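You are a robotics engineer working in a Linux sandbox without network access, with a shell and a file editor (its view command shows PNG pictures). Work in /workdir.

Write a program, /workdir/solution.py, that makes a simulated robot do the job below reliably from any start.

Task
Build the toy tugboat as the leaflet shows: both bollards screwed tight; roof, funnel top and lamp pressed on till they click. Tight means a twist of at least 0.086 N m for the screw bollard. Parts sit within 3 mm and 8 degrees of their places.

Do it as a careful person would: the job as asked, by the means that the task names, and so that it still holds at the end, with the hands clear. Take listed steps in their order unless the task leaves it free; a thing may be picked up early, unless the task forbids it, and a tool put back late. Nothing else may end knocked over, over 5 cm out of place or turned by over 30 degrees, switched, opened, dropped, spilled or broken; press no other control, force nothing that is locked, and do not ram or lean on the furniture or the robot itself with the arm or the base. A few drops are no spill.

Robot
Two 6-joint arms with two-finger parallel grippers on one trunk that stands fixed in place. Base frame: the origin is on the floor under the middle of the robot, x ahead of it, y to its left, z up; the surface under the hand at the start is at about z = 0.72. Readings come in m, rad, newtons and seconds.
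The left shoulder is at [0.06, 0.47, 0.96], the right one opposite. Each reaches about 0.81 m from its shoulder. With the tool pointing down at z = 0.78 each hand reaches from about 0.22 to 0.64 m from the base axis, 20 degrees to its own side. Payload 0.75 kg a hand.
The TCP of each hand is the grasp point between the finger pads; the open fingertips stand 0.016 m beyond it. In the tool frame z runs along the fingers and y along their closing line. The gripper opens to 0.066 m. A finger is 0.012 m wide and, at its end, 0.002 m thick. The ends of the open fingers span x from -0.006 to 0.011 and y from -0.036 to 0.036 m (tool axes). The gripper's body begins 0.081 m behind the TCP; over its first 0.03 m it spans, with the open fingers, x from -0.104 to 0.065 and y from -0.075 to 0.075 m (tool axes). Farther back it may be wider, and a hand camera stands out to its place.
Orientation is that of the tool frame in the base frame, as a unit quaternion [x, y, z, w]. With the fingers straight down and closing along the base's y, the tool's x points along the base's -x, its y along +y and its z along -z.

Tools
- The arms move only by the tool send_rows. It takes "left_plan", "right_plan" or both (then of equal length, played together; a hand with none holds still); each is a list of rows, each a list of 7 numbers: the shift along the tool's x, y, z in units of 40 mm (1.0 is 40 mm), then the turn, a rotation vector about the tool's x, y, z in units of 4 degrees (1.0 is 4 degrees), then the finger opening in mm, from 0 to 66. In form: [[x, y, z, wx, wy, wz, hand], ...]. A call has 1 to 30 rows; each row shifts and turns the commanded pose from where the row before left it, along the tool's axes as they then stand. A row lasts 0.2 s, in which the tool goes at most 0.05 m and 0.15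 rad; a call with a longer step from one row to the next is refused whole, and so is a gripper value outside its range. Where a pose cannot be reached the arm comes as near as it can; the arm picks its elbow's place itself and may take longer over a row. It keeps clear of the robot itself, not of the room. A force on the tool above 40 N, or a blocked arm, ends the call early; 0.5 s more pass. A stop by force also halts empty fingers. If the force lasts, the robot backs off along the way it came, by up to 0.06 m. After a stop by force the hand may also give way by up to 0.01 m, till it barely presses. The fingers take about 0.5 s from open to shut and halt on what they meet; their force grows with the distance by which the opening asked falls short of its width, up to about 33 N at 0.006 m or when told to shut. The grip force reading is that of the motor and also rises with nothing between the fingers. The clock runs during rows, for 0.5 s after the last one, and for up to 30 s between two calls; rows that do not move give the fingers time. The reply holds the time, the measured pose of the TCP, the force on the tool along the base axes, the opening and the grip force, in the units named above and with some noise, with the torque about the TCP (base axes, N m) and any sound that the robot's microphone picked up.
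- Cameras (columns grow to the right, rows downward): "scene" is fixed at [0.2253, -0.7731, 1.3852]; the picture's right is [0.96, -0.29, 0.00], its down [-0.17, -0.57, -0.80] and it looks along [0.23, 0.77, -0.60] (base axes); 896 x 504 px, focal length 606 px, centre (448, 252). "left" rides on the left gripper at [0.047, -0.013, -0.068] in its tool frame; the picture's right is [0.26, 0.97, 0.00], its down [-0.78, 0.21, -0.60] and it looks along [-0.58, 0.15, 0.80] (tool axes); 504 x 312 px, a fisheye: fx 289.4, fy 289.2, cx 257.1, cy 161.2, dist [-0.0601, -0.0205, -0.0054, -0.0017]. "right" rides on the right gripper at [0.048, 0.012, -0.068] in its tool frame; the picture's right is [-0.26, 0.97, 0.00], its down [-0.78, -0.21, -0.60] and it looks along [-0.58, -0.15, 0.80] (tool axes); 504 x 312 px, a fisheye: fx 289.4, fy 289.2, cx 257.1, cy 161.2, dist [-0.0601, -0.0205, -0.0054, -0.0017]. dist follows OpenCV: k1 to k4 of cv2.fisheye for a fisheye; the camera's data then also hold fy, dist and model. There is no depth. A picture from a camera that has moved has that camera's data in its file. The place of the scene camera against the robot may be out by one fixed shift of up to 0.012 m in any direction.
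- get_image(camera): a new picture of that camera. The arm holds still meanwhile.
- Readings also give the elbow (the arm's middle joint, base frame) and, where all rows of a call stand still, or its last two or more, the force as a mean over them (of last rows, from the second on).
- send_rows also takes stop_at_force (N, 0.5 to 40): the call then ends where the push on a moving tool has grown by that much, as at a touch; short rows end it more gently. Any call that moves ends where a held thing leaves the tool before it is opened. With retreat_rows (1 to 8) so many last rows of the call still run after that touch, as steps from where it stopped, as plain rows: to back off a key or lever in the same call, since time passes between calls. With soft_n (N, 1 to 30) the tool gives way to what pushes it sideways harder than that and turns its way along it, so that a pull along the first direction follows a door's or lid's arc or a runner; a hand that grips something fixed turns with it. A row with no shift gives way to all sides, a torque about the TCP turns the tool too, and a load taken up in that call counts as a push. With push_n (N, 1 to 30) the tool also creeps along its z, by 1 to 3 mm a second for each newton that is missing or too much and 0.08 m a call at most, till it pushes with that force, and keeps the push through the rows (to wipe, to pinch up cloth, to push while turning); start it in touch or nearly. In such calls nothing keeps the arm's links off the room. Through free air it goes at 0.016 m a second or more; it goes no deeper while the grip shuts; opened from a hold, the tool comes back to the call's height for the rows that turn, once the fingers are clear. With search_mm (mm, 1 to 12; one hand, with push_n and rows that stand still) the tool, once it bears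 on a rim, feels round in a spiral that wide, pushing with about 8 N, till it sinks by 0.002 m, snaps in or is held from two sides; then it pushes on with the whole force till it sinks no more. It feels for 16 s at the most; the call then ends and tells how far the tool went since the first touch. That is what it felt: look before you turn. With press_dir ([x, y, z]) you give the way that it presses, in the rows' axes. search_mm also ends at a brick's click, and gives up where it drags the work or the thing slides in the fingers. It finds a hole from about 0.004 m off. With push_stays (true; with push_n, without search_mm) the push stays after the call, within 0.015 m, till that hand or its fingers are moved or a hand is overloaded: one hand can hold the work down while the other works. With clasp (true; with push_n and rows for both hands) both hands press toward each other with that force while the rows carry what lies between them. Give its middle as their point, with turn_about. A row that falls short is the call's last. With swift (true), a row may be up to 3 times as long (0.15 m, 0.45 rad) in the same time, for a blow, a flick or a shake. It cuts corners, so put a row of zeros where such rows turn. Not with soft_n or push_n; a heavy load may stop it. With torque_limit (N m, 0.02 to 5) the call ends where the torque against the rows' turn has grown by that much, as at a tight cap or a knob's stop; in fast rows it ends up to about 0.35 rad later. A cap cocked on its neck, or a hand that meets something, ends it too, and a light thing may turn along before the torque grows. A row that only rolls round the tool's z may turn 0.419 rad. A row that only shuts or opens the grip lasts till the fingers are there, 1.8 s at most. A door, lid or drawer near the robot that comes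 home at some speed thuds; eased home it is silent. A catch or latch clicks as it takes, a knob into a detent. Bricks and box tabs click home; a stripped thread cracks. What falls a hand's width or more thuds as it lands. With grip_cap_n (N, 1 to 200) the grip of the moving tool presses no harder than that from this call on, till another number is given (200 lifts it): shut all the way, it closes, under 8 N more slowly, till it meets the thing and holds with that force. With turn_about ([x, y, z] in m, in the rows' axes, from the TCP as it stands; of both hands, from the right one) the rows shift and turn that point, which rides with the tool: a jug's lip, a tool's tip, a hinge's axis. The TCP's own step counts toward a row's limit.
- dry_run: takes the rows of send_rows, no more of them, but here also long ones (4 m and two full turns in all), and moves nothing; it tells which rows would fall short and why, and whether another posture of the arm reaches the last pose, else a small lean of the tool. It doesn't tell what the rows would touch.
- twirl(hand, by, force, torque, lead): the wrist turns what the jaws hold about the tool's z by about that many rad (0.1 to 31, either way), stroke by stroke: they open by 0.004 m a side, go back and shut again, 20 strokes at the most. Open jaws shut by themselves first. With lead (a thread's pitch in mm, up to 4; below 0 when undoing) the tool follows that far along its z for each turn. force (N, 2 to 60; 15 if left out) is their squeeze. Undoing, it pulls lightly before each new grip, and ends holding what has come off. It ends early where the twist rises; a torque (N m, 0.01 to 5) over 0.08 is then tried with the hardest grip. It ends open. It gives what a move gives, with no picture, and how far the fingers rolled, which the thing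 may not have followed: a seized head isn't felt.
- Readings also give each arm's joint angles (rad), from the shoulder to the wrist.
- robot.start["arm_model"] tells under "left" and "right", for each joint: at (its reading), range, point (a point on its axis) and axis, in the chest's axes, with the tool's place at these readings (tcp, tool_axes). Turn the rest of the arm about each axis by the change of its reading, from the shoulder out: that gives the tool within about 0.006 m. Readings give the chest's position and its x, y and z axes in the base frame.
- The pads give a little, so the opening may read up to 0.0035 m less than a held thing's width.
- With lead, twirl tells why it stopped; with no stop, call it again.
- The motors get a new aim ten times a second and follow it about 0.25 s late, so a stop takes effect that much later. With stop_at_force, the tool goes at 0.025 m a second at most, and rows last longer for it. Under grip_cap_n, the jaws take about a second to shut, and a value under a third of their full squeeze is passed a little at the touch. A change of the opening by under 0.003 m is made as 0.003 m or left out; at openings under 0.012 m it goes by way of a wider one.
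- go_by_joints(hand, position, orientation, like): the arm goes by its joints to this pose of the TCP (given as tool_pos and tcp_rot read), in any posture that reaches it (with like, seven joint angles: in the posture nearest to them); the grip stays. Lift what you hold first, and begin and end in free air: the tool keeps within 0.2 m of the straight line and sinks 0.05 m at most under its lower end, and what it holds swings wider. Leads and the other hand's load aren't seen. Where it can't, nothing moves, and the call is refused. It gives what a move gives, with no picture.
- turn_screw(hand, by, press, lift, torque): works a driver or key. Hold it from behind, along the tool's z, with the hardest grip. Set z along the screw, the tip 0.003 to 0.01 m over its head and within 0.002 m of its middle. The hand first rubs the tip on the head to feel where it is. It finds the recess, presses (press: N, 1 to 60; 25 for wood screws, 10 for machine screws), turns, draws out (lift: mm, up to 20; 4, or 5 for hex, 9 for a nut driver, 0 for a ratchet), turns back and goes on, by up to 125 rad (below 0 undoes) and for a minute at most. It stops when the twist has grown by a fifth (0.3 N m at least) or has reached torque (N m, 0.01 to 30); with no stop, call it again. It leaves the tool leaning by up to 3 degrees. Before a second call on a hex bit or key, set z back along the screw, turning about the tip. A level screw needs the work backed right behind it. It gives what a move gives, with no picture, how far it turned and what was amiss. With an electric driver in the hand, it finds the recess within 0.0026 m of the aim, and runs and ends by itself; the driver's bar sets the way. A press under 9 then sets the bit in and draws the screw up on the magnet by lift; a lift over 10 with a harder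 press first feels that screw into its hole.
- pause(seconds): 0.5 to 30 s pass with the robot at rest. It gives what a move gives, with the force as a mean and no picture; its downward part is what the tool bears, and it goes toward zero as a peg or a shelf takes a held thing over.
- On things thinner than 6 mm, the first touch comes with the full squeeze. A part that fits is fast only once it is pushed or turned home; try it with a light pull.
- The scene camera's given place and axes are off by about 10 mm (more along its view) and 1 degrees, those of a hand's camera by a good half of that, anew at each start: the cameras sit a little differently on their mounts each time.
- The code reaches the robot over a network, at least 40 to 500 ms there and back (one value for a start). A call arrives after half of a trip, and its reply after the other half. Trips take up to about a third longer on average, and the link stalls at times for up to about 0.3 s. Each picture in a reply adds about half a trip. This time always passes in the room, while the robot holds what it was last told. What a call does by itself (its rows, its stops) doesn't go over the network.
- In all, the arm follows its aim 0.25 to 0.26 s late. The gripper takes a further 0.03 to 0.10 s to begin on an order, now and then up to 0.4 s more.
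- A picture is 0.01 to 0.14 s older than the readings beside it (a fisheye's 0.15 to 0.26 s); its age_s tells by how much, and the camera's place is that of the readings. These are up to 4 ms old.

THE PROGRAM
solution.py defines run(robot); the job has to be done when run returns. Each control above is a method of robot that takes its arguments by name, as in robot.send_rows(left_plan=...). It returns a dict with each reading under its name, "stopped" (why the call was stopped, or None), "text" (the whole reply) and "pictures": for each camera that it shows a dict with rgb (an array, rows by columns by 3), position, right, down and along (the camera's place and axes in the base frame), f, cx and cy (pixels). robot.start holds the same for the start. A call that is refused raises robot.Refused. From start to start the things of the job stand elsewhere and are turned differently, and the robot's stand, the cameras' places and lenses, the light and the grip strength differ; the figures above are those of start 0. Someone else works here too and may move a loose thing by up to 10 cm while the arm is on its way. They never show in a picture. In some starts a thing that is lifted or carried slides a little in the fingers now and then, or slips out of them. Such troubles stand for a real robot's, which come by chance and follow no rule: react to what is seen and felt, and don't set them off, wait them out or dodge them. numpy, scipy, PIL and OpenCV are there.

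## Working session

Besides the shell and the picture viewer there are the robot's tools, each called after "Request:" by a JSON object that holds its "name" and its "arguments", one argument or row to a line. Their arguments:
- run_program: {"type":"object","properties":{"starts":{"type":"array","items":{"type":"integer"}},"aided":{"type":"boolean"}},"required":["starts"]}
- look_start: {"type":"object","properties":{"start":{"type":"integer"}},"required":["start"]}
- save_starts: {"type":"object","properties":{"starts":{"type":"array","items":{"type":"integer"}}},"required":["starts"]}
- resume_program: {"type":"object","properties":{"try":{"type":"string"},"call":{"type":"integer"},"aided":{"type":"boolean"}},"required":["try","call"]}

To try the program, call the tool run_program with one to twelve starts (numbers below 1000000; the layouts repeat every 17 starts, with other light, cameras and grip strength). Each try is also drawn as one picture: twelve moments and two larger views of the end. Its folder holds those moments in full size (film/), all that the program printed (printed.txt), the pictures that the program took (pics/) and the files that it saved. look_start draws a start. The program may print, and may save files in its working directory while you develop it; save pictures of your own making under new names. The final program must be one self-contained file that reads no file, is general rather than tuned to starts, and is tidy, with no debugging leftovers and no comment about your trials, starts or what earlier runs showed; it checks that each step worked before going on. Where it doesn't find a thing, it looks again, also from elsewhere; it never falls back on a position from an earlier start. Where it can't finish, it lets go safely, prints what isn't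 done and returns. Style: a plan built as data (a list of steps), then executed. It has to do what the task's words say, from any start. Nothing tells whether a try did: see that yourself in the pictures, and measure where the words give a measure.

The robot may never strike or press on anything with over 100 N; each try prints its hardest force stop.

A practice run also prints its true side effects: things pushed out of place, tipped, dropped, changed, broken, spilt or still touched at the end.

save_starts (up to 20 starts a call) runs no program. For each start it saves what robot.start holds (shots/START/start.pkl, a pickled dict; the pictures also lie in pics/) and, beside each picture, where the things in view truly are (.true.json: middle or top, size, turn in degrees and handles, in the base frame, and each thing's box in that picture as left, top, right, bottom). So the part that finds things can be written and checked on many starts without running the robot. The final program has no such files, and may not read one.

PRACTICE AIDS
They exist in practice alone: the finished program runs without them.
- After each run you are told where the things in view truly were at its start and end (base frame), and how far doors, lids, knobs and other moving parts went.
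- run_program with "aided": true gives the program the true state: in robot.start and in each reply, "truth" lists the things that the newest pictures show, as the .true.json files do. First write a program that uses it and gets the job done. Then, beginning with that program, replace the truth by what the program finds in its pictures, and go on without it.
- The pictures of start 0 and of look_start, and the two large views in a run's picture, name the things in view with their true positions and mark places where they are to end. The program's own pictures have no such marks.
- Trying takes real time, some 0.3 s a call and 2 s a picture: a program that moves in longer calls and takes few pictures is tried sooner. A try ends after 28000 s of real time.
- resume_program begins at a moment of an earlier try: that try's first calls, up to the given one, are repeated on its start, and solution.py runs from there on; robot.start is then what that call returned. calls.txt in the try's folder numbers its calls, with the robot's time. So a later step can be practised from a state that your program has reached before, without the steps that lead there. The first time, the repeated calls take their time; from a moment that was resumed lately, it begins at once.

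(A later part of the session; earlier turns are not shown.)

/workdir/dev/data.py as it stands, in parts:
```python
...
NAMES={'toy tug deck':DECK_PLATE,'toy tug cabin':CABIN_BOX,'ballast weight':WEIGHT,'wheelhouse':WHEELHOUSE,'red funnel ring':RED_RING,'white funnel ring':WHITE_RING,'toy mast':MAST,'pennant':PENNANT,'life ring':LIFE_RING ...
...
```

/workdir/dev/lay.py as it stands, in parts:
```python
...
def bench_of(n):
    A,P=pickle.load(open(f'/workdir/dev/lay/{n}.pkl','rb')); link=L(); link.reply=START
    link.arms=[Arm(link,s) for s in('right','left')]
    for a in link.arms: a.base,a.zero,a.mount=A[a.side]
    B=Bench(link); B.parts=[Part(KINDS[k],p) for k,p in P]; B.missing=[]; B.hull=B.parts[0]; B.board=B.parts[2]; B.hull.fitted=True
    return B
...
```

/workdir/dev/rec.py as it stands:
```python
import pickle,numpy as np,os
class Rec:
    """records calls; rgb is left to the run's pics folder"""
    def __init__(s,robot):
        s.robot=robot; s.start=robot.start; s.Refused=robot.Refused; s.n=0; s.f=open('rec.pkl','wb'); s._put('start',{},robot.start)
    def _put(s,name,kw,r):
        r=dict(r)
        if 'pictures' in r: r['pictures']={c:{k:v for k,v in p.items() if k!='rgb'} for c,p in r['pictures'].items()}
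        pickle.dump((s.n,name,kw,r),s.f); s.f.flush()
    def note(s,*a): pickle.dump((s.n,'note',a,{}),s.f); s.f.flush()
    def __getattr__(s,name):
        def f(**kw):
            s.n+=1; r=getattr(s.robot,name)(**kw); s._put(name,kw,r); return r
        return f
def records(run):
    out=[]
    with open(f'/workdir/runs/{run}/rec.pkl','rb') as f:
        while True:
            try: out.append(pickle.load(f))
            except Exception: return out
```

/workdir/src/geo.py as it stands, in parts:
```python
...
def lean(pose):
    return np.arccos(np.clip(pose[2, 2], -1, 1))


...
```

```bash
cd /workdir/dev; cat fake.py; cat t23.py; cat draw.py | head -40; cat > t35.py <<'E'
from lay import *
from rec import records
from data import NAMES
for n in (3,8,9,13,14,16):
    B=bench_of(n); T={}
    for _,name,kw,r in records(f'024_start{n}'):
        for t in r.get('truth',[]): T[t['name'],tuple(t['centre'])]=t
    out=[]
    for t in T.values():
        k=NAMES.get(t['name'])
        if k is None: continue
        d=min(np.linalg.norm((p.middle if k is not PENNANT else p.middle)[:2]-t['centre'][:2]) for p in B.parts if p.kind is k)
        out.append((round(d*1000),k.name))
    print(n,sorted(out)[-4:],[(p.kind.name,np.round(p.middle,3).tolist(),round(np.degrees(lean(p.pose)))) for p in B.parts if p.kind in(LAMP,FUNNEL_TOP)])
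E
python3 t35.py
```

```text
"""kinematic stand-in for the robot, for dry tests"""
import sys; sys.path[:0]=['/workdir/src','/workdir/dev']
from arm import *
import pickle,json,glob
class Fake:
    class Refused(Exception): pass
    def __init__(s,n):
        s.start=pickle.load(open(f'/workdir/shots/{n}/start.pkl','rb')); s.r=dict(s.start); s.t=0
        s.start['truth']=json.load(open(f'/workdir/shots/{n}/pics/000_scene.true.json'))['things']
        s.T={h:frame(s.r[h+'_tool_pos'],Rotation.from_quat(s.r[h+'_tcp_rot']).as_matrix()) for h in('left','right')}
    def reply(s):
        for h,T in s.T.items():
            q=joints_for(inverse(frame(SHOULDERS[h]))@T); m=1 if h=='right' else -1
            q=q*(m,1,1,m,1,m); s.r[h+'_joint angles']=[q[0],q[1],0,*q[2:]]; s.r[h+'_tool_pos']=T[:3,3]; s.r[h+'_tcp_rot']=Rotation.from_matrix(T[:3,:3]).as_quat()
        s.r['stopped']=None; s.r['clock']=s.t; return dict(s.r)
    def go_by_joints(s,hand,position,orientation,like):
        s.T[hand]=frame(position,Rotation.from_quat(orientation).as_matrix()); return s.reply()
    def send_rows(s,**k):
        for h in s.T:
            for r in k.get(h+'_plan',[]): s.T[h]=s.T[h]@nudge(np.r_[np.array(r[:3])*0.04,np.radians(r[3:6])*4]); s.r[h+'_opening']=r[6]*MM; s.t+=0.2
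        s.t+=0.7; return s.reply()
    def get_image(s,camera):
        T=s.T[camera]; print(camera,round(s.t,1),T[:3,3].round(3),'tilt',round(np.degrees(np.pi-lean(T))),np.round(s.r[camera+'_joint angles'],2))
        C=T@nudge(np.array(MOUNTS[camera])); return {'pictures':{camera:{**s.start['pictures'][camera],'position':C[:3,3],'right':C[:3,0],'down':C[:3,1],'along':C[:3,2]}}}
from data import *
import bench
for run in RUNS:
    arms,shots,T=load(run); t=time.time()
    link=L(); link.arms=list(arms.values()); B=Bench(link)
    its={a:iter([s for s in shots if s.arm is a]) for a in link.arms}
    def overview(arm,aside): return [next(its[arm]) for _ in range(4)]
    def visit(arm,t,d):
        for _ in d: yield
    B.overview=overview; B.visit=visit
    for a in link.arms: a.photograph=lambda:None
    bench.Shot=lambda arm,p: next(its[arm])
    q=B.survey(); TP=truth_parts(T)
    err=np.array([min(((p.pose[:2,3]-t.pose[:2,3]) for p in B.parts if p.kind is t.kind),key=np.linalg.norm,default=np.array([1,1])) for t in TP if t.kind is not PENNANT])/MM
    err-=np.median(err,0)
    print(run[4:],round(time.time()-t),'q',np.median(q).round(2),q.min().round(2),'missing',[k.name for k in B.missing],'err',np.linalg.norm(err,axis=1).max().round(1),[(p.kind.name[:7],round(p.merit,2)) for p in B.parts[3:] if p.merit<0.95])
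    pickle.dump(({k:(a.base,a.zero,a.mount) for k,a in arms.items()},[s.slack for s in shots],[(p.kind.name,p.pose) for p in B.parts]),open(f'/workdir/runs/{run}/cal.pkl','wb'))
from vis import *
def overlay(pic,camera,bodies,wanted=None,scale=2,reach=None,spacing=2.0,guard=None):
    im=cv2.resize(np.ascontiguousarray(np.clip(pic.soft,0,255).astype(np.uint8)[:,:,::-1]),None,fx=scale,fy=scale,interpolation=cv2.INTER_CUBIC)
    if wanted is None: wanted=range(len(bodies))
    for e in expected_edges(pic,camera,bodies,wanted,spacing,guard):
        if reach: match_edges(pic,e,reach)
        for i,p in enumerate(e.pixels):
            q=((p+0.5)*scale-0.5)
            col=(0,255,0)
            if reach: col=(0,0,255) if e.weight[i]==0 else (0,255,0) if abs(e.offset[i])<0.7 else (255,0,255)
            x,y=int(round(q[0])),int(round(q[1]))
            im[y,x]=col
            if scale>=3: im[y:y+2,x:x+2]=col
    return im
def synth(pic,camera,bodies):
    u,v=np.meshgrid(np.arange(pic.size[0]),np.arange(pic.size[1]))
    d,o,c,_=render(camera,bodies,pic.rays(np.c_[u.ravel(),v.ravel()]))
    return np.clip(c,0,255).reshape(pic.size[1],pic.size[0],3).astype(np.uint8)[:,:,::-1]
def ortho(pic,camera,T,xr,yr,res):
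    """view of plane z=0 of frame T; image right = +x, up = +y"""
    xs=np.arange(xr[0],xr[1],res); ys=np.arange(yr[1],yr[0],-res)
    X,Y=np.meshgrid(xs,ys); P=np.stack([X,Y,0*X],-1)
    px=pic.project(carry(inverse(camera)@T,P)).astype(np.float32)
    return cv2.remap(np.clip(pic.soft,0,255).astype(np.uint8)[:,:,::-1].copy(),px,None,cv2.INTER_CUBIC)
def grid(im,xr,yr,res,step=0.01):
    im=im.copy()
    for x in np.arange(np.ceil(xr[0]/step)*step,xr[1],step):
        u=int(round((x-xr[0])/res)); cv2.putText(im,str(int(round(x*1000))),(u-10,12),0,0.35,(0,255,255),1)
        for y in np.arange(np.ceil(yr[0]/step)*step,yr[1],step):
            v=int(round((yr[1]-y)/res)); cv2.drawMarker(im,(u,v),(255,255,0),cv2.MARKER_CROSS,3)
    for y in np.arange(np.ceil(yr[0]/step)*step,yr[1],step):
        cv2.putText(im,str(int(round(y*1000))),(0,int(round((yr[1]-y)/res))+4),0,0.35,(0,255,255),1)
    return im
3 [(5, 'cabin'), (5, 'mast'), (5, 'red funnel ring'), (5, 'white funnel ring')] [('funnel top', [0.329, -0.139, 0.736], 0), ('lamp', [0.366, -0.218, 0.735], 90)]
8 [(10, 'barrel'), (10, 'bollard'), (10, 'life ring'), (10, 'paddle wheel')] [('funnel top', [0.318, -0.393, 0.736], 0), ('lamp', [0.488, -0.316, 0.735], 90)]
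9 [(1, 'red funnel ring'), (1, 'wheelhouse'), (2, 'bollard'), (2, 'life ring')] [('funnel top', [0.3, -0.148, 0.736], 0), ('lamp', [0.343, -0.273, 0.735], 90)]
13 [(4, 'life ring'), (4, 'paddle wheel'), (4, 'red funnel ring'), (363, 'cabin')] [('lamp', [0.238, -0.181, 0.735], 90), ('funnel top', [0.329, -0.187, 0.736], 0)]
14 [(5, 'red funnel ring'), (5, 'wheelhouse'), (6, 'cabin'), (6, 'white funnel ring')] [('funnel top', [0.365, -0.237, 0.736], 0), ('lamp', [0.349, -0.385, 0.735], 90)]
16 [(3, 'life ring'), (3, 'life ring'), (3, 'mast'), (3, 'paddle wheel')] [('lamp', [0.409, -0.264, 0.735], 90), ('funnel top', [0.298, -0.146, 0.736], 0)]
```

```bash
cd /workdir; ls; wc -l src/*.py dev/*.py; cat solution.py
```

```text
dev
m.sh
mont.py
pics
runs
shots
solution.py
src
start0
v
   263 src/arm.py
   178 src/bench.py
   252 src/geo.py
   189 src/parts.py
   152 src/plan.py
   283 src/scene.py
   133 src/space.py
    37 src/steps.py
   174 src/vis.py
   289 src/work.py
    43 dev/ba.py
    71 dev/ba2.py
     9 dev/calls.py
    41 dev/data.py
    33 dev/draw.py
    24 dev/ex.py
    24 dev/fake.py
   252 dev/geo.py
    42 dev/harness.py
    55 dev/kin.py
    20 dev/lay.py
     4 dev/load.py
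   105 dev/pm.py
    20 dev/rec.py
    26 dev/replay.py
    19 dev/t1.py
    18 dev/t10.py
    10 dev/t11.py
    39 dev/t12.py
    14 dev/t13.py
    11 dev/t14.py
     8 dev/t15.py
    15 dev/t16.py
    32 dev/t17.py
     8 dev/t18.py
    16 dev/t19.py
    22 dev/t2.py
    22 dev/t20.py
    31 dev/t21.py
    15 dev/t22.py
    17 dev/t23.py
    23 dev/t24.py
    10 dev/t25.py
    23 dev/t26.py
    13 dev/t27.py
    14 dev/t28.py
    10 dev/t29.py
    35 dev/t3.py
    22 dev/t30.py
    13 dev/t31.py
    19 dev/t32.py
    10 dev/t33.py
    26 dev/t34.py
    14 dev/t35.py
    38 dev/t4.py
    17 dev/t5.py
    12 dev/t6.py
    20 dev/t7.py
    19 dev/t8.py
    41 dev/t9.py
   174 dev/vis.py
    20 dev/zoom.py
  3589 total
import sys; sys.path[:0]=['/workdir/src','/workdir/dev']
from harness import *
def run(robot):
    job=begin(robot); B=job.bench
    q=B.survey(); job.done['hull']=B.hull
    note('survey',np.median(q),'missing',[k.name for k in B.missing],B.hull.pose[:2,3]*1000,min(getattr(p,'merit',9) for p in B.parts))
    save(job,'survey')
```

```bash
cd /workdir/src; cat geo.py vis.py
```

```text
import cv2
import numpy as np
from scipy.spatial.transform import Rotation

# ---------------------------------------------------------------- rigid motions

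MM = 0.001
UP = np.array([0.0, 0.0, 1.0])


def rot_x(a):
    c, s = np.cos(a), np.sin(a)
    return np.array([[1, 0, 0], [0, c, -s], [0, s, c]])


def rot_y(a):
    c, s = np.cos(a), np.sin(a)
    return np.array([[c, 0, s], [0, 1, 0], [-s, 0, c]])


def rot_z(a):
    c, s = np.cos(a), np.sin(a)
    return np.array([[c, -s, 0], [s, c, 0], [0, 0, 1]])


def rot_of(vector):
    return cv2.Rodrigues(np.asarray(vector, float))[0]


def vector_of(rot):
    skew = np.array([rot[2, 1] - rot[1, 2], rot[0, 2] - rot[2, 0], rot[1, 0] - rot[0, 1]]) / 2
    sine, cosine = np.linalg.norm(skew), (np.trace(rot) - 1) / 2
    if cosine < -0.9:
        return Rotation.from_matrix(rot).as_rotvec()
    return skew * (np.arctan2(sine, cosine) / sine if sine > 1e-12 else 1.0)


def frame(position=(0, 0, 0), rot=None):
    pose = np.eye(4)
    pose[:3, 3] = position
    if rot is not None:
        pose[:3, :3] = rot
    return pose


def inverse(pose):
    return frame(-pose[:3, :3].T @ pose[:3, 3], pose[:3, :3].T)


def carry(pose, points):
    return np.asarray(points) @ pose[:3, :3].T + pose[:3, 3]


def nudge(step):
    """The pose of a shift (first three numbers) and a turn (last three)."""
    return frame(step[:3], rot_of(step[3:6]))


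def step_of(pose):
    return np.concatenate([pose[:3, 3], vector_of(pose[:3, :3])])


def shifted(pose, by):
    return frame(pose[:3, 3] + by, pose[:3, :3])


def spun(pose, angle, about):
    """A pose turned about the upright line through a point."""
    return frame(about, rot_z(angle)) @ shifted(pose, -about)


def unit(vectors):
    vectors = np.asarray(vectors, float)
    return vectors / np.maximum(np.linalg.norm(vectors, axis=-1, keepdims=True), 1e-12)


def wrap(angle, period=2 * np.pi):
    return (angle + period / 2) % period - period / 2


def heading(pose):
    return np.arctan2(pose[1, 0], pose[0, 0])


def lean(pose):
    return np.arccos(np.clip(pose[2, 2], -1, 1))


def cross(a, b):
    return np.stack([a[..., 1] * b[..., 2] - a[..., 2] * b[..., 1], a[..., 2] * b[..., 0] - a[..., 0] * b[..., 2],
                     a[..., 0] * b[..., 1] - a[..., 1] * b[..., 0]], -1)


# ---------------------------------------------------------------- shapes

class Shape:
    """A rigid body made of coloured four-cornered faces; it is built in millimetres."""

    def __init__(self):
        self.vertices, self.quads, self.colours, self.smooth, self.marks = [], [], [], [], []

    def loft(self, rings, colours, caps=(True, True), smooth=False):
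        """Skin a sequence of counter-clockwise rings of points, given from the bottom up."""
        count, base = len(rings[0]), len(self.vertices)
        if not isinstance(colours, list):
            colours = [colours] * max(len(rings) - 1, 1)
        for ring in rings:
            self.vertices.extend(ring)
        for k in range(len(rings) - 1):
            low, high = base + k * count, base + (k + 1) * count
            for i in range(count):
                j = (i + 1) % count
                self._face([low + i, low + j, high + j, high + i], colours[k], smooth)
        if caps[0]:
            self._fan([base + i for i in range(count)][::-1], colours[0])
        if caps[1]:
            self._fan([base + (len(rings) - 1) * count + i for i in range(count)], colours[-1])
        return self

    def _face(self, quad, colour, smooth=False):
        self.quads.append(quad)
        self.colours.append(colour)
        self.smooth.append(smooth)

    def _fan(self, loop, colour):
        for i in range(1, len(loop) - 1, 2):
            self._face([loop[0], loop[i], loop[i + 1], loop[min(i + 2, len(loop) - 1)]], colour)

    def prism(self, outline, low, high, colour, at=None):
        rings = [np.column_stack([outline, np.full(len(outline), z)]) for z in (low, high)]
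        return self.loft(rings if at is None else [carry(at, ring) for ring in rings], colour)

    def box(self, x, y, z, colour, at=None):
        return self.prism([(x[0], y[0]), (x[1], y[0]), (x[1], y[1]), (x[0], y[1])], z[0], z[1], colour, at)

    def turned(self, profile, colours, at=None, caps=(True, True), sides=24, smooth=False):
        """A body of revolution about z, from (radius, height) pairs."""
        angles = np.arange(sides) * 2 * np.pi / sides
        grow = 1 + (np.pi / sides) ** 2 / 3
        rings = [np.column_stack([r * grow * np.cos(angles), r * grow * np.sin(angles), np.full(sides, z)])
                 for r, z in profile]
        return self.loft(rings if at is None else [carry(at, ring) for ring in rings], colours, caps, smooth)

    def tube(self, inner, outer, low, high, colour, at=None):
        profile = [(inner, low), (outer, low), (outer, high), (inner, high), (inner, low)]
        return self.turned(profile, colour, at, caps=(False, False))

    def patch(self, outline, at, colour):
        """A flat print on the plane z = 0 of the frame `at`."""
        return self.loft([carry(at, np.column_stack([outline, np.full(len(outline), 0.03)]))], colour, (False, True))

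    def done(self):
        self.vertices = np.array(self.vertices, float) * MM
        self.quads, self.smooth = np.array(self.quads), np.array(self.smooth)
        self.paints = np.array([HUE_OF.get(c, -1) for c in self.colours])
        self.colours = np.array([PAINTS[c] for c in self.colours], np.float32)
        corners = self.vertices[self.quads]
        self.normals = unit(cross(corners[:, 2] - corners[:, 0], corners[:, 3] - corners[:, 1]))
        self.low, self.high = self.vertices.min(0), self.vertices.max(0)
        self.middle = (self.low + self.high) / 2
        self.radius = np.linalg.norm(self.vertices - self.middle, axis=1).max()
        twin = np.unique(np.round(self.vertices, 7), axis=0, return_index=True, return_inverse=True)
        same = twin[1][twin[2].ravel()]
        faces_at = {}
        for face, quad in enumerate(same[self.quads]):
            for a, b in zip(quad, np.roll(quad, -1)):
                if a != b:
                    faces_at.setdefault((min(a, b), max(a, b)), []).append(face)
        self.edges = np.array(list(faces_at))
        self.beside = np.array([(faces[0], faces[-1]) for faces in faces_at.values()])
        a, b = self.beside.T
        bent = (self.normals[a] * self.normals[b]).sum(1) < np.cos(np.radians(28))
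        self.sharp = (a == b) | (bent & ~(self.smooth[a] & self.smooth[b])) | (self.colours[a] != self.colours[b]).any(1)
        return self

    def skin(self, spacing):
        """Points all over the surface, about `spacing` apart."""
        points = []
        for a, b, c, d in self.vertices[self.quads]:
            u, v = (np.linspace(0, 1, int(max(np.linalg.norm(p - q), np.linalg.norm(r - s)) / spacing + 1.8))[:, None, None]
                    for p, q, r, s in ((a, b, d, c), (a, d, b, c)))
            near, far = a + (b - a) * u, d + (c - d) * u
            points.append((near + (far - near) * v.reshape(1, -1, 1)).reshape(-1, 3))
        points = np.concatenate(points)
        return points[np.unique(np.round(points / (0.7 * spacing)), axis=0, return_index=True)[1]]

    def cast(self, eye, rays):
        """Distance and face of the first hit of each ray from `eye` (inf and -1 for none)."""
        depth, which = np.full(len(rays), np.inf), np.full(len(rays), -1)
        towards = self.middle - eye
        along = rays @ towards
        near = np.flatnonzero((towards @ towards - np.maximum(along, 0) ** 2) < self.radius ** 2 * 1.01)
        corners = self.vertices[self.quads] - eye
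        offset = (corners[:, 0] * self.normals).sum(1)
        front = np.flatnonzero(offset < 0)
        if not len(near) or not len(front):
            return depth, which
        corners = corners[front]
        walls = unit(cross(np.roll(corners, -1, 1), corners)).astype(np.float32).transpose(1, 2, 0)
        for start in range(0, len(near), 4000):
            chunk = near[start:start + 4000]
            some = rays[chunk].astype(np.float32)
            inside = some @ walls[0] >= -1e-6
            for wall in walls[1:]:
                inside &= some @ wall >= -1e-6
            ray, face = np.nonzero(inside)
            ray, face = chunk[ray], front[face]
            reach = offset[face] / np.minimum((rays[ray] * self.normals[face]).sum(1), -1e-9)
            order = np.argsort(-reach)
            depth[ray[order]], which[ray[order]] = reach[order], face[order]
        return depth, which

    def outline(self, eye, spacing):
        """Points on the creases and contours that face `eye`, `spacing` radians apart, as (edge, fraction)."""
        front = ((eye - self.vertices[self.quads[:, 0]]) * self.normals).sum(1) > 0
        a, b = front[self.beside.T]
        shown = np.flatnonzero((self.sharp & (a | b)) | (a != b))
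        ends = self.vertices[self.edges[shown]] - eye
        span = np.linalg.norm(unit(ends[:, 0]) - unit(ends[:, 1]), axis=1) / spacing
        total = np.cumsum(span)
        marks = np.arange(0.5, total[-1], 1.0) if len(total) else np.zeros(0)
        index = np.searchsorted(total, marks)
        return shown[index], 1 - (total[index] - marks) / np.maximum(span[index], 1e-9)

    def on_edges(self, edge, fraction):
        a, b = self.vertices[self.edges[edge, 0]], self.vertices[self.edges[edge, 1]]
        return a + (b - a) * fraction[:, None], unit(b - a)


PAINTS = {
    "red": (175, 45, 48), "tan": (205, 175, 120), "white": (215, 210, 205), "blue": (62, 105, 180),
    "yellow": (220, 180, 40), "black": (52, 50, 52), "steel": (125, 125, 130), "brown": (110, 72, 48),
    "orange": (225, 115, 45), "amber": (235, 160, 65), "green": (75, 150, 60), "teal": (68, 108, 108),
    "glass": (40, 75, 95), "table": (200, 196, 192), "finger": (36, 35, 35), "hoop": (35, 35, 35),
    "hole": (45, 55, 55), "brass": (170, 135, 55),
}


# How each paint shows in a picture that is balanced on the board: mean and spread of the
# log brightness, of log red over green and of log blue over green.
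HUES = {
    "teal": (4.53, 0.24, -0.42, 0.06, 0.0, 0.035), "red": (4.15, 0.45, 0.95, 0.33, 0.0, 0.07),
    "tan": (4.95, 0.3, 0.04, 0.05, -0.36, 0.07), "white": (5.2, 0.28, -0.11, 0.04, -0.04, 0.03),
    "steel": (4.92, 0.17, -0.135, 0.04, 0.0, 0.028), "black": (4.0, 0.36, -0.13, 0.08, -0.01, 0.04),
    "brown": (4.3, 0.25, 0.2, 0.07, -0.29, 0.08), "orange": (4.75, 0.32, 0.4, 0.14, -0.65, 0.22),
    "yellow": (4.5, 0.45, 0.07, 0.06, -1.3, 0.38), "blue": (4.4, 0.45, -0.55, 0.14, 0.42, 0.09),
    "green": (4.15, 0.45, -0.6, 0.14, -0.68, 0.22),
}
HUE_OF = {name: k for k, name in enumerate(HUES)}
HUE_OF["amber"] = HUE_OF["orange"]
ALIKE = np.eye(len(HUES), dtype=np.float32)
ALIKE[3:5, 3:5] = (1, 0.3), (0.8, 1.2)
from geo import *
# ---------------------------------------------------------------- pictures

class Picture:
    """One picture of a hand camera with its fisheye lens."""

    def __init__(self, data):
        self.soft = cv2.GaussianBlur(data["rgb"].astype(np.float32), (0, 0), 0.6)
        self.size = np.array(self.soft.shape[1::-1])
        self.odds = None
        self.focal = np.array([data["f"], data["fy"]])
        self.centre = np.array([data["cx"], data["cy"]])
        self.dist = np.array(data["dist"])
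        self.given = frame(data["position"], Rotation.from_matrix(
            np.column_stack([data["right"], data["down"], data["along"]])).as_matrix())
        self.angles = np.linspace(0, 1.35, 600)
        self.bent = self._bend(self.angles)

    def _bend(self, angle):
        k, square = self.dist, angle * angle
        return angle * (1 + square * (k[0] + square * (k[1] + square * (k[2] + square * k[3]))))

    def project(self, points):
        """Pixels of points given in the camera's frame."""
        off_axis = np.maximum(np.hypot(points[..., 0], points[..., 1]), 1e-9)
        angle = np.arctan2(off_axis, points[..., 2])
        bent = np.where(angle < 1.3, self._bend(np.minimum(angle, 1.3)), angle)
        return self.centre + self.focal * points[..., :2] * (bent / off_axis)[..., None]

    def rays(self, pixels):
        flat = (np.asarray(pixels, float) - self.centre) / self.focal
        bent = np.maximum(np.linalg.norm(flat, axis=-1), 1e-9)
        angle = np.interp(bent, self.bent, self.angles)
        return np.concatenate([flat * (np.sin(angle) / bent)[..., None], np.cos(angle)[..., None]], -1)

    def holds(self, pixels, margin=2.0):
        framed = ((pixels >= margin) & (pixels <= self.size - 1 - margin)).all(-1)
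        return framed & (np.linalg.norm((pixels - self.centre) / self.focal, axis=-1) < 0.93)

    def colours(self, pixels):
        pixels = np.asarray(pixels, np.float32)
        flat = pixels.reshape(-1, 2)
        padded = np.zeros((-(-len(flat) // 256) * 256 + 256, 2), np.float32)
        padded[:len(flat)] = flat
        found = cv2.remap(self.soft, padded.reshape(-1, 256, 2), None, cv2.INTER_CUBIC, borderMode=cv2.BORDER_REPLICATE)
        return found.reshape(-1, 3)[:len(flat)].reshape(pixels.shape[:-1] + (3,))

    def board_colour(self):
        """The colour in which the board shows, or None if too little of it does."""
        pixels = self.soft[::3, ::3].reshape(-1, 3)
        tint = np.log(pixels[:, ::2] + 8) - np.log(pixels[:, 1:2] + 8)
        board = (tint[:, 0] < -0.14) & (np.abs(tint[:, 1]) < 0.16) & (pixels[:, 1] > 50)
        if board.mean() < 0.02:
            return None
        board = (np.abs(tint - np.median(tint[board], 0)).max(1) < 0.07) & (pixels[:, 1] > 50)
        return np.median(pixels[board], 0)

    def sort_hues(self, board):
        """Work out for every other pixel how likely each paint is."""
        logs = np.log(cv2.resize(self.soft, None, fx=0.5, fy=0.5, interpolation=cv2.INTER_AREA) * (PAINTS["teal"] / board) + 8)
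        features = np.stack([logs.mean(2), logs[..., 0] - logs[..., 1], logs[..., 2] - logs[..., 1]], -1)[:, :, None]
        table = np.array(list(HUES.values()), np.float32)
        distance = (((features.astype(np.float32) - table[:, 0::2]) / table[:, 1::2]) ** 2).sum(3)
        odds = (1 + distance / 8) ** -5.5 / table[:, 1::2].prod(1) ** 0.5
        self.odds = (255 * odds / (odds.sum(2, keepdims=True) + 0.02)).astype(np.uint8)

    def hues(self, pixels):
        cell = np.clip((pixels + 0.5) / 2, 0, self.size // 2 - 1).astype(int)
        return self.odds[cell[..., 1], cell[..., 0]]


def render(camera, bodies, rays):
    """Depth, body index, shaded colour and hue that a camera would see along its rays; bodies are (shape, pose)."""
    depth, owner, hue = np.full(len(rays), np.inf), np.full(len(rays), -1), np.full(len(rays), -1)
    colour = np.tile(np.array(PAINTS["table"], np.float32), (len(rays), 1))
    for index, (shape, pose) in enumerate(bodies):
        local = inverse(pose) @ camera
        reach, face = shape.cast(local[:3, 3], rays @ local[:3, :3].T)
        nearer = np.flatnonzero(reach < depth)
        upward = shape.normals[face[nearer]] @ pose[2, :3]
        mirrors = (shape.paints[face[nearer]] == HUE_OF["steel"]) & (upward < 0.5)
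        depth[nearer], owner[nearer], hue[nearer] = reach[nearer], index, np.where(mirrors, -1, shape.paints[face[nearer]])
        colour[nearer] = shape.colours[face[nearer]] * np.where(mirrors, 0.36, 0.72 + 0.28 * upward)[:, None]
    return depth, owner, colour, hue


class Edges:
    """Points on the visible edges of one body in one picture, and where the picture shows them."""

    def __init__(self, **fields):
        self.__dict__.update(fields)

    def only(self, keep):
        return Edges(**{k: v[keep] if isinstance(v, np.ndarray) else v for k, v in self.__dict__.items()})


def expected_edges(picture, camera, bodies, wanted, spacing=4.0, guard=None):
    """For each wanted body, its edges that should show, with the colour step expected across them."""
    found = []
    for index in wanted:
        shape, pose = bodies[index]
        local = inverse(camera) @ pose
        edge, fraction = shape.outline(inverse(local)[:3, 3], spacing / picture.focal[0])
        points, tangents = shape.on_edges(edge, fraction)
        seen = carry(local, points)
        pixels = picture.project(seen)
        along = unit(picture.project(carry(local, points + tangents * 1e-4)) - pixels)
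        edges = Edges(body=index, edge=edge, fraction=fraction, points=points, pixels=pixels,
                      normals=along[:, ::-1] * (1, -1), depth=np.linalg.norm(seen, axis=1))
        keep = picture.holds(pixels, 3.0) & (seen[:, 2] > 0)
        if guard is not None:
            cell = np.clip(np.round(pixels).astype(int), 0, picture.size - 1)
            keep &= ~guard[cell[:, 1], cell[:, 0]]
        found.append(edges.only(keep))
    if not found:
        return []
    probes = np.concatenate([e.pixels[:, None] + e.normals[:, None] * np.array([-1.3, -0.25, 0.25, 1.3])[:, None]
                             for e in found])
    depth, owner, colour, _ = render(camera, bodies, picture.rays(probes.reshape(-1, 2)))
    depth, owner, colour = depth.reshape(-1, 4), owner.reshape(-1, 4), colour.reshape(-1, 4, 3)
    start = 0
    for k, edges in enumerate(found):
        part = slice(start, start + len(edges.depth))
        start = part.stop
        beyond, mine = depth[part] - edges.depth[:, None], owner[part] == edges.body
        slack = 0.0008 + 0.012 * edges.depth[:, None]
        touching = (mine & (np.abs(beyond) < 2 * slack))[:, 1:3].any(1)
        open_view = (beyond[:, 1:3].max(1) > -0.5 * slack[:, 0]) & ((beyond > -slack) | mine).all(1)
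        gap = np.clip(np.minimum(beyond[:, 2], 1) - np.minimum(beyond[:, 1], 1), -0.008, 0.008) / 0.008
        gap = np.where(np.abs(gap) > 0.3, gap, 0)[:, None]
        before, after = colour[part, 0] * (1 + 0.2 * np.minimum(gap, 0)), colour[part, 3] * (1 - 0.2 * np.maximum(gap, 0))
        edges.step, edges.border = after - before, mine[:, 0] != mine[:, 3]
        plain = (np.abs(colour[part, 0] - colour[part, 1]).max(1) < 25) & (np.abs(colour[part, 2] - colour[part, 3]).max(1) < 25)
        edges.plain = plain
        found[k] = edges.only(touching & open_view & (np.linalg.norm(edges.step, axis=1) > 14))
    return found


def match_edges(picture, edges, reach):
    """Search across each expected edge for the colour step that suits it best."""
    steps = np.arange(-reach - 1.0, reach + 1.01, 0.5)
    lines = edges.pixels[:, None] + edges.normals[:, None] * steps[:, None]
    side = edges.normals[:, None, ::-1] * (1, -1)
    profile = (picture.colours(lines - side) + picture.colours(lines) + picture.colours(lines + side)) / 3
    slope = profile[:, 2:] - profile[:, :-2]
    steps = steps[1:-1]
    way = unit(edges.step)[:, None]
    rise = (slope * way).sum(2)
    stray = np.linalg.norm(slope - rise[..., None] * way, axis=2)
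    peak = np.zeros_like(rise, bool)
    peak[:, 1:-1] = (rise[:, 1:-1] >= rise[:, :-2]) & (rise[:, 1:-1] > rise[:, 2:])
    due = np.linalg.norm(edges.step, axis=1)[:, None] * 0.3
    merit = np.minimum(rise - 0.5 * stray, due + 0.2 * rise) * np.exp(-0.5 * (steps / (0.8 * reach)) ** 2)
    merit = np.where(peak & picture.holds(lines[:, 1:-1], 1.0), merit, -1)
    best = np.clip(merit.argmax(1), 1, len(steps) - 2)
    row = np.arange(len(best))
    low, top, high = rise[row, best - 1], rise[row, best], rise[row, best + 1]
    offset = steps[best] + 0.25 * np.clip((low - high) / np.minimum(low - 2 * top + high, -1e-6), -1, 1)
    edges.offset = offset
    edges.target = edges.pixels + edges.normals * offset[:, None]
    edges.weight = np.where((merit[row, best] > 0) & (top > np.maximum(2.0, 0.2 * due[:, 0])), top ** 2 / (top ** 2 + 64), 0)
    edges.weight *= np.where(edges.plain, 1, 0.4)
    return edges


def edge_terms(picture, local, edges, scale):
    """Residuals in pixels, their derivatives by a small motion of the body in its own frame, and robust weights."""
    seen = carry(local, edges.points)
    pixels = picture.project(seen)
    miss = ((pixels - edges.target) * edges.normals).sum(1)
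    slope = np.stack([((picture.project(seen + 1e-6 * axis) - pixels) * edges.normals).sum(1) / 1e-6
                      for axis in local[:3, :3].T], 1)
    weight = edges.weight / (1 + (miss / scale) ** 2) ** 2
    return miss, np.hstack([slope, cross(edges.points, slope)]), weight
```

```bash
cd /workdir/src; cat parts.py steps.py
```

```text
from geo import *
# ---------------------------------------------------------------- the kit (millimetres; x points to the bow)

BOARD_TOP, TABLE_TOP = 0.728, 0.7205
QUARTER = np.pi / 2
ROUND = 24


def spot(x=0.0, y=0.0, z=0.0, rot=None):
    return frame((x, y, z), rot)


def mirrored(half):
    return np.array([(x, -y) for x, y in half] + list(half[::-1]))


def oblong(length, width):
    return mirrored([(-length, width), (length, width)])


def polygon(radius, sides=20):
    angles = (np.arange(sides) + 0.5) * 2 * np.pi / sides
    return radius * np.column_stack([np.cos(angles), np.sin(angles)])


def level(outline, z):
    return np.column_stack([outline, np.full(len(outline), z)])


def inset(outline, by):
    inward = unit(np.roll(outline, -1, 0) - outline)[:, ::-1] * (-1, 1)
    before = np.roll(inward, 1, 0)
    return outline + by * (inward + before) / (1 + (inward * before).sum(1))[:, None]


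def wall(quarter, out, along=0.0, z=0.0):
    """A frame on an upright wall that faces so many quarter turns from the bow."""
    return frame(rot=rot_z(quarter * QUARTER)) @ spot(out, along, z, np.array([[0, 0, 1.0], [1, 0, 0], [0, 1, 0]]))


STUDS, HOLES, POCKETS = (-109.5, 104.0), (-109.0, 105.0), (-45.6, 19.3)
RIM, FLOOR, DECK, CABIN, HOUSE, ROOF, RING = 43.4, 18.2, 5.9, 35.3, 30.1, 10.6, 13.6
POST, CUP, PEG, FORK = -26.1, (71.1, 29.0), (-75.8, 35.2), (-165.6, 0.0, 35.6)


def hull_shape():
    rim = mirrored([(-135.3, 48.1), (-117.0, 57.3), (26.8, 57.3), (63.1, 52.9), (93.2, 43.1), (118.2, 26.5), (133.5, 7.4)])
    shape = Shape().loft([level(rim * (0.894, 0.786), 0), level(rim, RIM), level(inset(rim, 4.2), RIM),
                          level(inset(rim, 7.1), FLOOR)], "red")
    for x in STUDS:
        shape.turned([(6.9, FLOOR), (6.9, 43.8)], "red", spot(x))
        shape.turned([(4.0, 43.8), (4.0, 62.0), (3.0, 63.9)], "white", spot(x))
    for x in POCKETS:
        walls = ((17.7, FLOOR), (17.7, 22.6), (14.8, 22.6), (14.8, FLOOR))
        shape.loft([level(oblong(half, half) + (x, 0), z) for half, z in walls], "red", (False, False))
    for y in ((-31.4, -23.7), (23.7, 31.4)):
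        shape.box((-177.4, -130.3), y, (22.0, 32.1), "red")
        shape.box((-177.4, -169.9), y, (32.1, 42.3), "red").box((-161.3, -153.8), y, (32.1, 42.3), "red")
    return shape


def deck_shape():
    rim = mirrored([(-135.1, 48.2), (-119.2, 57.7), (27.9, 57.7), (64.8, 53.1), (95.1, 43.0), (120.0, 26.0), (135.1, 7.0)])
    shape = Shape().prism(rim, 0, DECK, "tan").box((-45.0, 45.3), (-23.1, 23.1), (DECK, 18.5), "tan")
    for x in HOLES:
        shape.patch(polygon(4.56), spot(x, 0, DECK), "hole")
    for side in (-1, 1):
        shape.turned([(6.87, DECK), (6.87, 17.0)], "tan", spot(PEG[0], side * PEG[1]))
        shape.tube(10.46, 13.45, DECK, 12.3, "tan", spot(CUP[0], side * CUP[1]))
    return shape


def cabin_shape():
    shape = Shape().loft([level(oblong(49.85, 27.85), z) for z in (0, 14.4, CABIN)], ["blue", "white"])
    shape.box((10.8, 43.1), (-19.1, 19.1), (CABIN, 42.5), "white")
    shape.turned([(5.75, CABIN), (5.75, 77.6), (4.5, 77.6), (4.5, 85.3), (3.0, 86.8)], "white", spot(POST))
    for quarter in (1, 3):
        for along in (-33.9, -11.3, 11.3, 33.9):
            shape.patch(polygon(5.87), wall(quarter, 27.85, along, 24.85), "glass")
    return shape


def house_shape():
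    shape = Shape().box((-21, 21), (-23.9, 23.9), (0, HOUSE), "yellow").box((-18.4, 18.4), (-21.35, 21.35), (HOUSE, 35.4), "yellow")
    for quarter in range(4):
        out, middle, half = (23.9, 9.25, 7.57) if quarter % 2 else (21.0, 10.6, 8.65)
        for along in (-middle, middle):
            shape.patch(oblong(half, 6.05), wall(quarter, out, along, 21.9), "glass")
    return shape


def life_ring_shape():
    corners = ((12.8, 3.2), (12.8, 8.3), (11.2, 8.3), (11.2, 3.2))
    profile = [(r + 3.2 * np.sin(a), z - 3.2 * np.cos(a))
               for k, (r, z) in enumerate(corners) for a in (k + np.array([0, 0.5, 1])) * QUARTER]
    return Shape().turned(profile + profile[:1], "orange", caps=(False, False), smooth=True)


def lamp_shape():
    dome = [(7.27, 8.7)] + [(7.27 * np.cos(a), 13.1 + 7.3 * np.sin(a)) for a in np.linspace(0, 1.4, 6)]
    return Shape().turned([(7.1, 0), (7.1, 8.7)], "orange").turned(dome, "amber", smooth=True)


def wheel_shape():
    shape, axle = Shape(), spot(rot=rot_x(QUARTER))
    for low in (-22.6, 19.4):
        shape.prism(polygon(25.0, 8), low, low + 3.2, "yellow", axle)
    for low in (-32.8, 22.6):
        shape.turned([(3.5, low), (3.5, low + 10.2)], "white", axle)
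    for k in range(4):
        shape.box((-24.5, 24.5), (-19.4, 19.4), (-1, 1), "yellow", spot(rot=rot_y((k + 0.5) * np.pi / 4)))
    return shape


def finger_shape(side):
    """A finger in the tool's frame, with the hand shut."""
    rings = []
    for z, front in ((-81, 19.2), (-59, 19.1), (-57, 23.6), (-54, 25.8), (-51, 27.0), (-48, 27.1), (-45, 26.4),
                     (-42, 24.2), (-38, 19.3), (15.88, 8.55)):
        back = 15.8 - z
        low, inner, outer = -1.36 - 0.358 * min(back, 68), 0.1 * min(back, 73) - 0.05, 1.81 + 0.442 * back if z > -40 else 27.07
        near, far = sorted((side * inner, side * outer))
        rings.append(np.array([(low, near, z), (front, near, z), (front, far, z), (low, far, z)]))
    return Shape().loft(rings, "finger").done()


FINGERS = {side: finger_shape(side) for side in (-1, 1)}


class Pinch:
    """Where a part may be held: the point between the pads, the headings of the closing line, and the width there."""

    def __init__(self, point, width, headings=(0,), toll=0.0):
        self.point, self.width, self.headings, self.toll = np.array(point) * MM, width * MM, np.radians(headings), toll


class Kind:
    """A sort of part: its shape, how often it repeats in a turn, its pinches and the ways it can lie."""

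    def __init__(self, name, shape, repeats=1, pinches=(), tumbles=(), flips=False):
        self.name, self.shape, self.repeats, self.pinches = name, shape.done(), repeats, pinches
        self.twins = [frame(rot=rot_z(k * 2 * np.pi / repeats)) for k in range(repeats)]
        if flips:
            self.twins += [twin @ frame(UP * self.shape.high[2], rot_x(np.pi)) for twin in self.twins]
        self.rests = [frame(-UP * (self.shape.vertices @ turn[2]).min(), turn) for turn in (np.eye(3), *tumbles)]


class Part:
    def __init__(self, kind, pose):
        self.kind, self.shape, self.pose, self.fitted = kind, kind.shape, pose, False

    @property
    def middle(self):
        return carry(self.pose, self.shape.middle)


ON_SIDE, ON_EDGE, OVER = rot_y(QUARTER), rot_x(QUARTER), rot_y(np.pi)
ANY_WAY = range(0, 360, 15)

BOARD = Kind("board", Shape().box((-349.2, 349.2), (-179.1, 179.1), (-7.6, 0), "teal"), 2)
HULL = Kind("hull", hull_shape())
DECK_PLATE = Kind("deck", deck_shape(), 1, [Pinch((x, 0, 13), 46.2, (0, 180), toll) for x, toll in ((-6, 0), (-28, 3), (16, 3), (30, 6))])
WEIGHT = Kind("ballast weight", Shape().box((-13.85, 13.85), (-13.85, 13.85), (0, 19.3), "steel"), 4,
              [Pinch((0, 0, 13.5), 27.7)], [ON_SIDE], True)
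BOLLARD = Kind("bollard", Shape().turned([(8.5, 0), (8.5, 7.45), (12.57, 7.45), (12.57, 17.8), (8.6, 19), (2, 20)], "black"),
               ROUND, [Pinch((0, 0, 12.8), 25.1)], [ON_SIDE, OVER])
BARREL = Kind("barrel", Shape().turned([(9.7, z) for z in (0, 7.3, 9.9, 17.6, 20.2, 27.5)],
                                       ["brown", "hoop", "brown", "hoop", "brown"]),
              ROUND, [Pinch((0, 0, 17), 19.4)], [ON_SIDE], True)
LIFE_RING = Kind("life ring", life_ring_shape(), ROUND, [Pinch((0, 0, 7.5), 32.0)], [], True)
CABIN_BOX = Kind("cabin", cabin_shape(), 1, [Pinch((0, 0, 24), 55.7, (0, 180)), Pinch((POST, 0, 56), 11.5, ANY_WAY, 3.0)], [ON_EDGE])
RED_RING, WHITE_RING = (Kind(f"{paint} funnel ring", Shape().tube(6.5, 14.8, 0, RING, paint), ROUND,
                             [Pinch((0, 0, 8.5), 29.6)], [ON_SIDE], True) for paint in ("red", "white"))
FUNNEL_TOP = Kind("funnel top", Shape().turned([(15.77, 0), (15.77, 16.6), (12.5, 16.6), (12.5, 12.4)], "black"),
                  ROUND, [Pinch((0, 0, 9), 31.5)], [ON_SIDE, OVER])
WHEELHOUSE = Kind("wheelhouse", house_shape(), 2, [Pinch((0, 0, 21), 47.8), Pinch((0, 0, 21), 42.0, (90,))], [ON_SIDE, ON_EDGE, OVER])
ROOF_PLATE = Kind("roof", Shape().box((-22.8, 22.8), (-25.75, 25.75), (0, ROOF), "blue").tube(7.3, 10.6, ROOF, 22.3, "blue"), 2,
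                  [Pinch((0, 0, 7.5), 51.5), Pinch((0, 0, 7.5), 45.6, (90,)), Pinch((0, 0, 17.5), 21.2, ANY_WAY[:12], 3.0)], [OVER])
MAST = Kind("mast", Shape().turned([(7, 0), (7, 26), (3.64, 26), (3.64, 57.2), (2.24, 57.2), (2.24, 65.2), (1, 66.7)], "white"),
            ROUND, [Pinch((0, 0, 19.5), 14.0)], [ON_SIDE])
PENNANT = Kind("pennant", Shape().tube(4.15, 7, 0, 17.6, "green").prism([(6.5, 0.3), (31.7, 9), (6.5, 17.5)], -1, 1, "green",
                                                                      spot(rot=ON_EDGE)),
               1, [Pinch((0, 0, 9.5), 14.0, (0, 180)), Pinch((0, 0, 9.5), 14.0, (-30, -15, 15, 30, 150, 165, 195, 210), 1.0)],
               [rot_y(0.19) @ ON_EDGE], True)
LAMP = Kind("lamp", lamp_shape(), ROUND, [Pinch((0, 0, 9.5), 14.4)], [ON_SIDE])
WHEEL = Kind("paddle wheel", wheel_shape(), 2, [Pinch((0, 0, 15), 45.2)])

KIT = [CABIN_BOX, WHEEL, WHEELHOUSE, ROOF_PLATE, WEIGHT, WEIGHT, FUNNEL_TOP, RED_RING, RED_RING, WHITE_RING, LIFE_RING,
       LIFE_RING, BARREL, BARREL, BOLLARD, BOLLARD, MAST, PENNANT, LAMP]
from plan import *
# ---------------------------------------------------------------- the plan

class Step:
    """A part to be fitted: on which part and where, how deep it goes in, and which of its points have to meet."""

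    def __init__(self, name, kind, host, at, depth, fasten=None, marks=((0, 0, 0),), yaw=0.0, rests=0.0):
        self.name, self.kind, self.host, self.fasten, self.rests = name, kind, host, fasten, rests * MM
        self.offset, self.depth, self.marks = frame(np.array(at) * MM, rot_z(yaw)), depth * MM, np.array(marks) * MM


def corners(length, width):
    return level(oblong(length, width), 0)


STEPS = [
    Step("aft ballast weight", WEIGHT, "hull", (POCKETS[0], 0, FLOOR), 4.4, marks=corners(14, 14)),
    Step("fore ballast weight", WEIGHT, "hull", (POCKETS[1], 0, FLOOR), 4.4, marks=corners(14, 14)),
    Step("deck", DECK_PLATE, "hull", (-0.75, 0, RIM), 20.5, marks=[(x, 0, 0) for x in HOLES]),
    Step("aft bollard", BOLLARD, "hull", (STUDS[0], 0, RIM + DECK), 14.6, "screw", rests=7.6),
    Step("fore bollard", BOLLARD, "hull", (STUDS[1], 0, RIM + DECK), 14.6, "screw", rests=7.6),
    Step("port barrel", BARREL, "deck", (*CUP, DECK), 6.4),
    Step("starboard barrel", BARREL, "deck", (CUP[0], -CUP[1], DECK), 6.4),
    Step("port life ring", LIFE_RING, "deck", (*PEG, DECK), 11.1),
    Step("starboard life ring", LIFE_RING, "deck", (PEG[0], -PEG[1], DECK), 11.1),
    Step("cabin", CABIN_BOX, "deck", (0.15, 0, DECK), 12.6, marks=corners(45, 23)),
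    Step("lower red funnel ring", RED_RING, "cabin", (POST, 0, CABIN), 51.5),
    Step("white funnel ring", WHITE_RING, "cabin", (POST, 0, CABIN + RING), 51.5 - RING),
    Step("upper red funnel ring", RED_RING, "cabin", (POST, 0, CABIN + 2 * RING), 51.5 - 2 * RING),
    Step("funnel top", FUNNEL_TOP, "cabin", (POST, 0, CABIN + 3 * RING), 51.5 - 3 * RING, "press", rests=5),
    Step("wheelhouse", WHEELHOUSE, "cabin", (26.95, 0, CABIN), 7.2, marks=corners(16, 19)),
    Step("roof", ROOF_PLATE, "wheelhouse", (0, 0, HOUSE), 5.3, "press", corners(18, 21), rests=2),
    Step("mast", MAST, "roof", (0, 0, ROOF), 11.7),
    Step("pennant", PENNANT, "mast", (0, 0, 26), 40.7, yaw=np.pi),
    Step("lamp", LAMP, "mast", (0, 0, 57.2), 9.5, "press", rests=4),
    Step("paddle wheel", WHEEL, "hull", FORK, 10.2, marks=[(0, y, 0) for y in (-27, 27)]),
]
```

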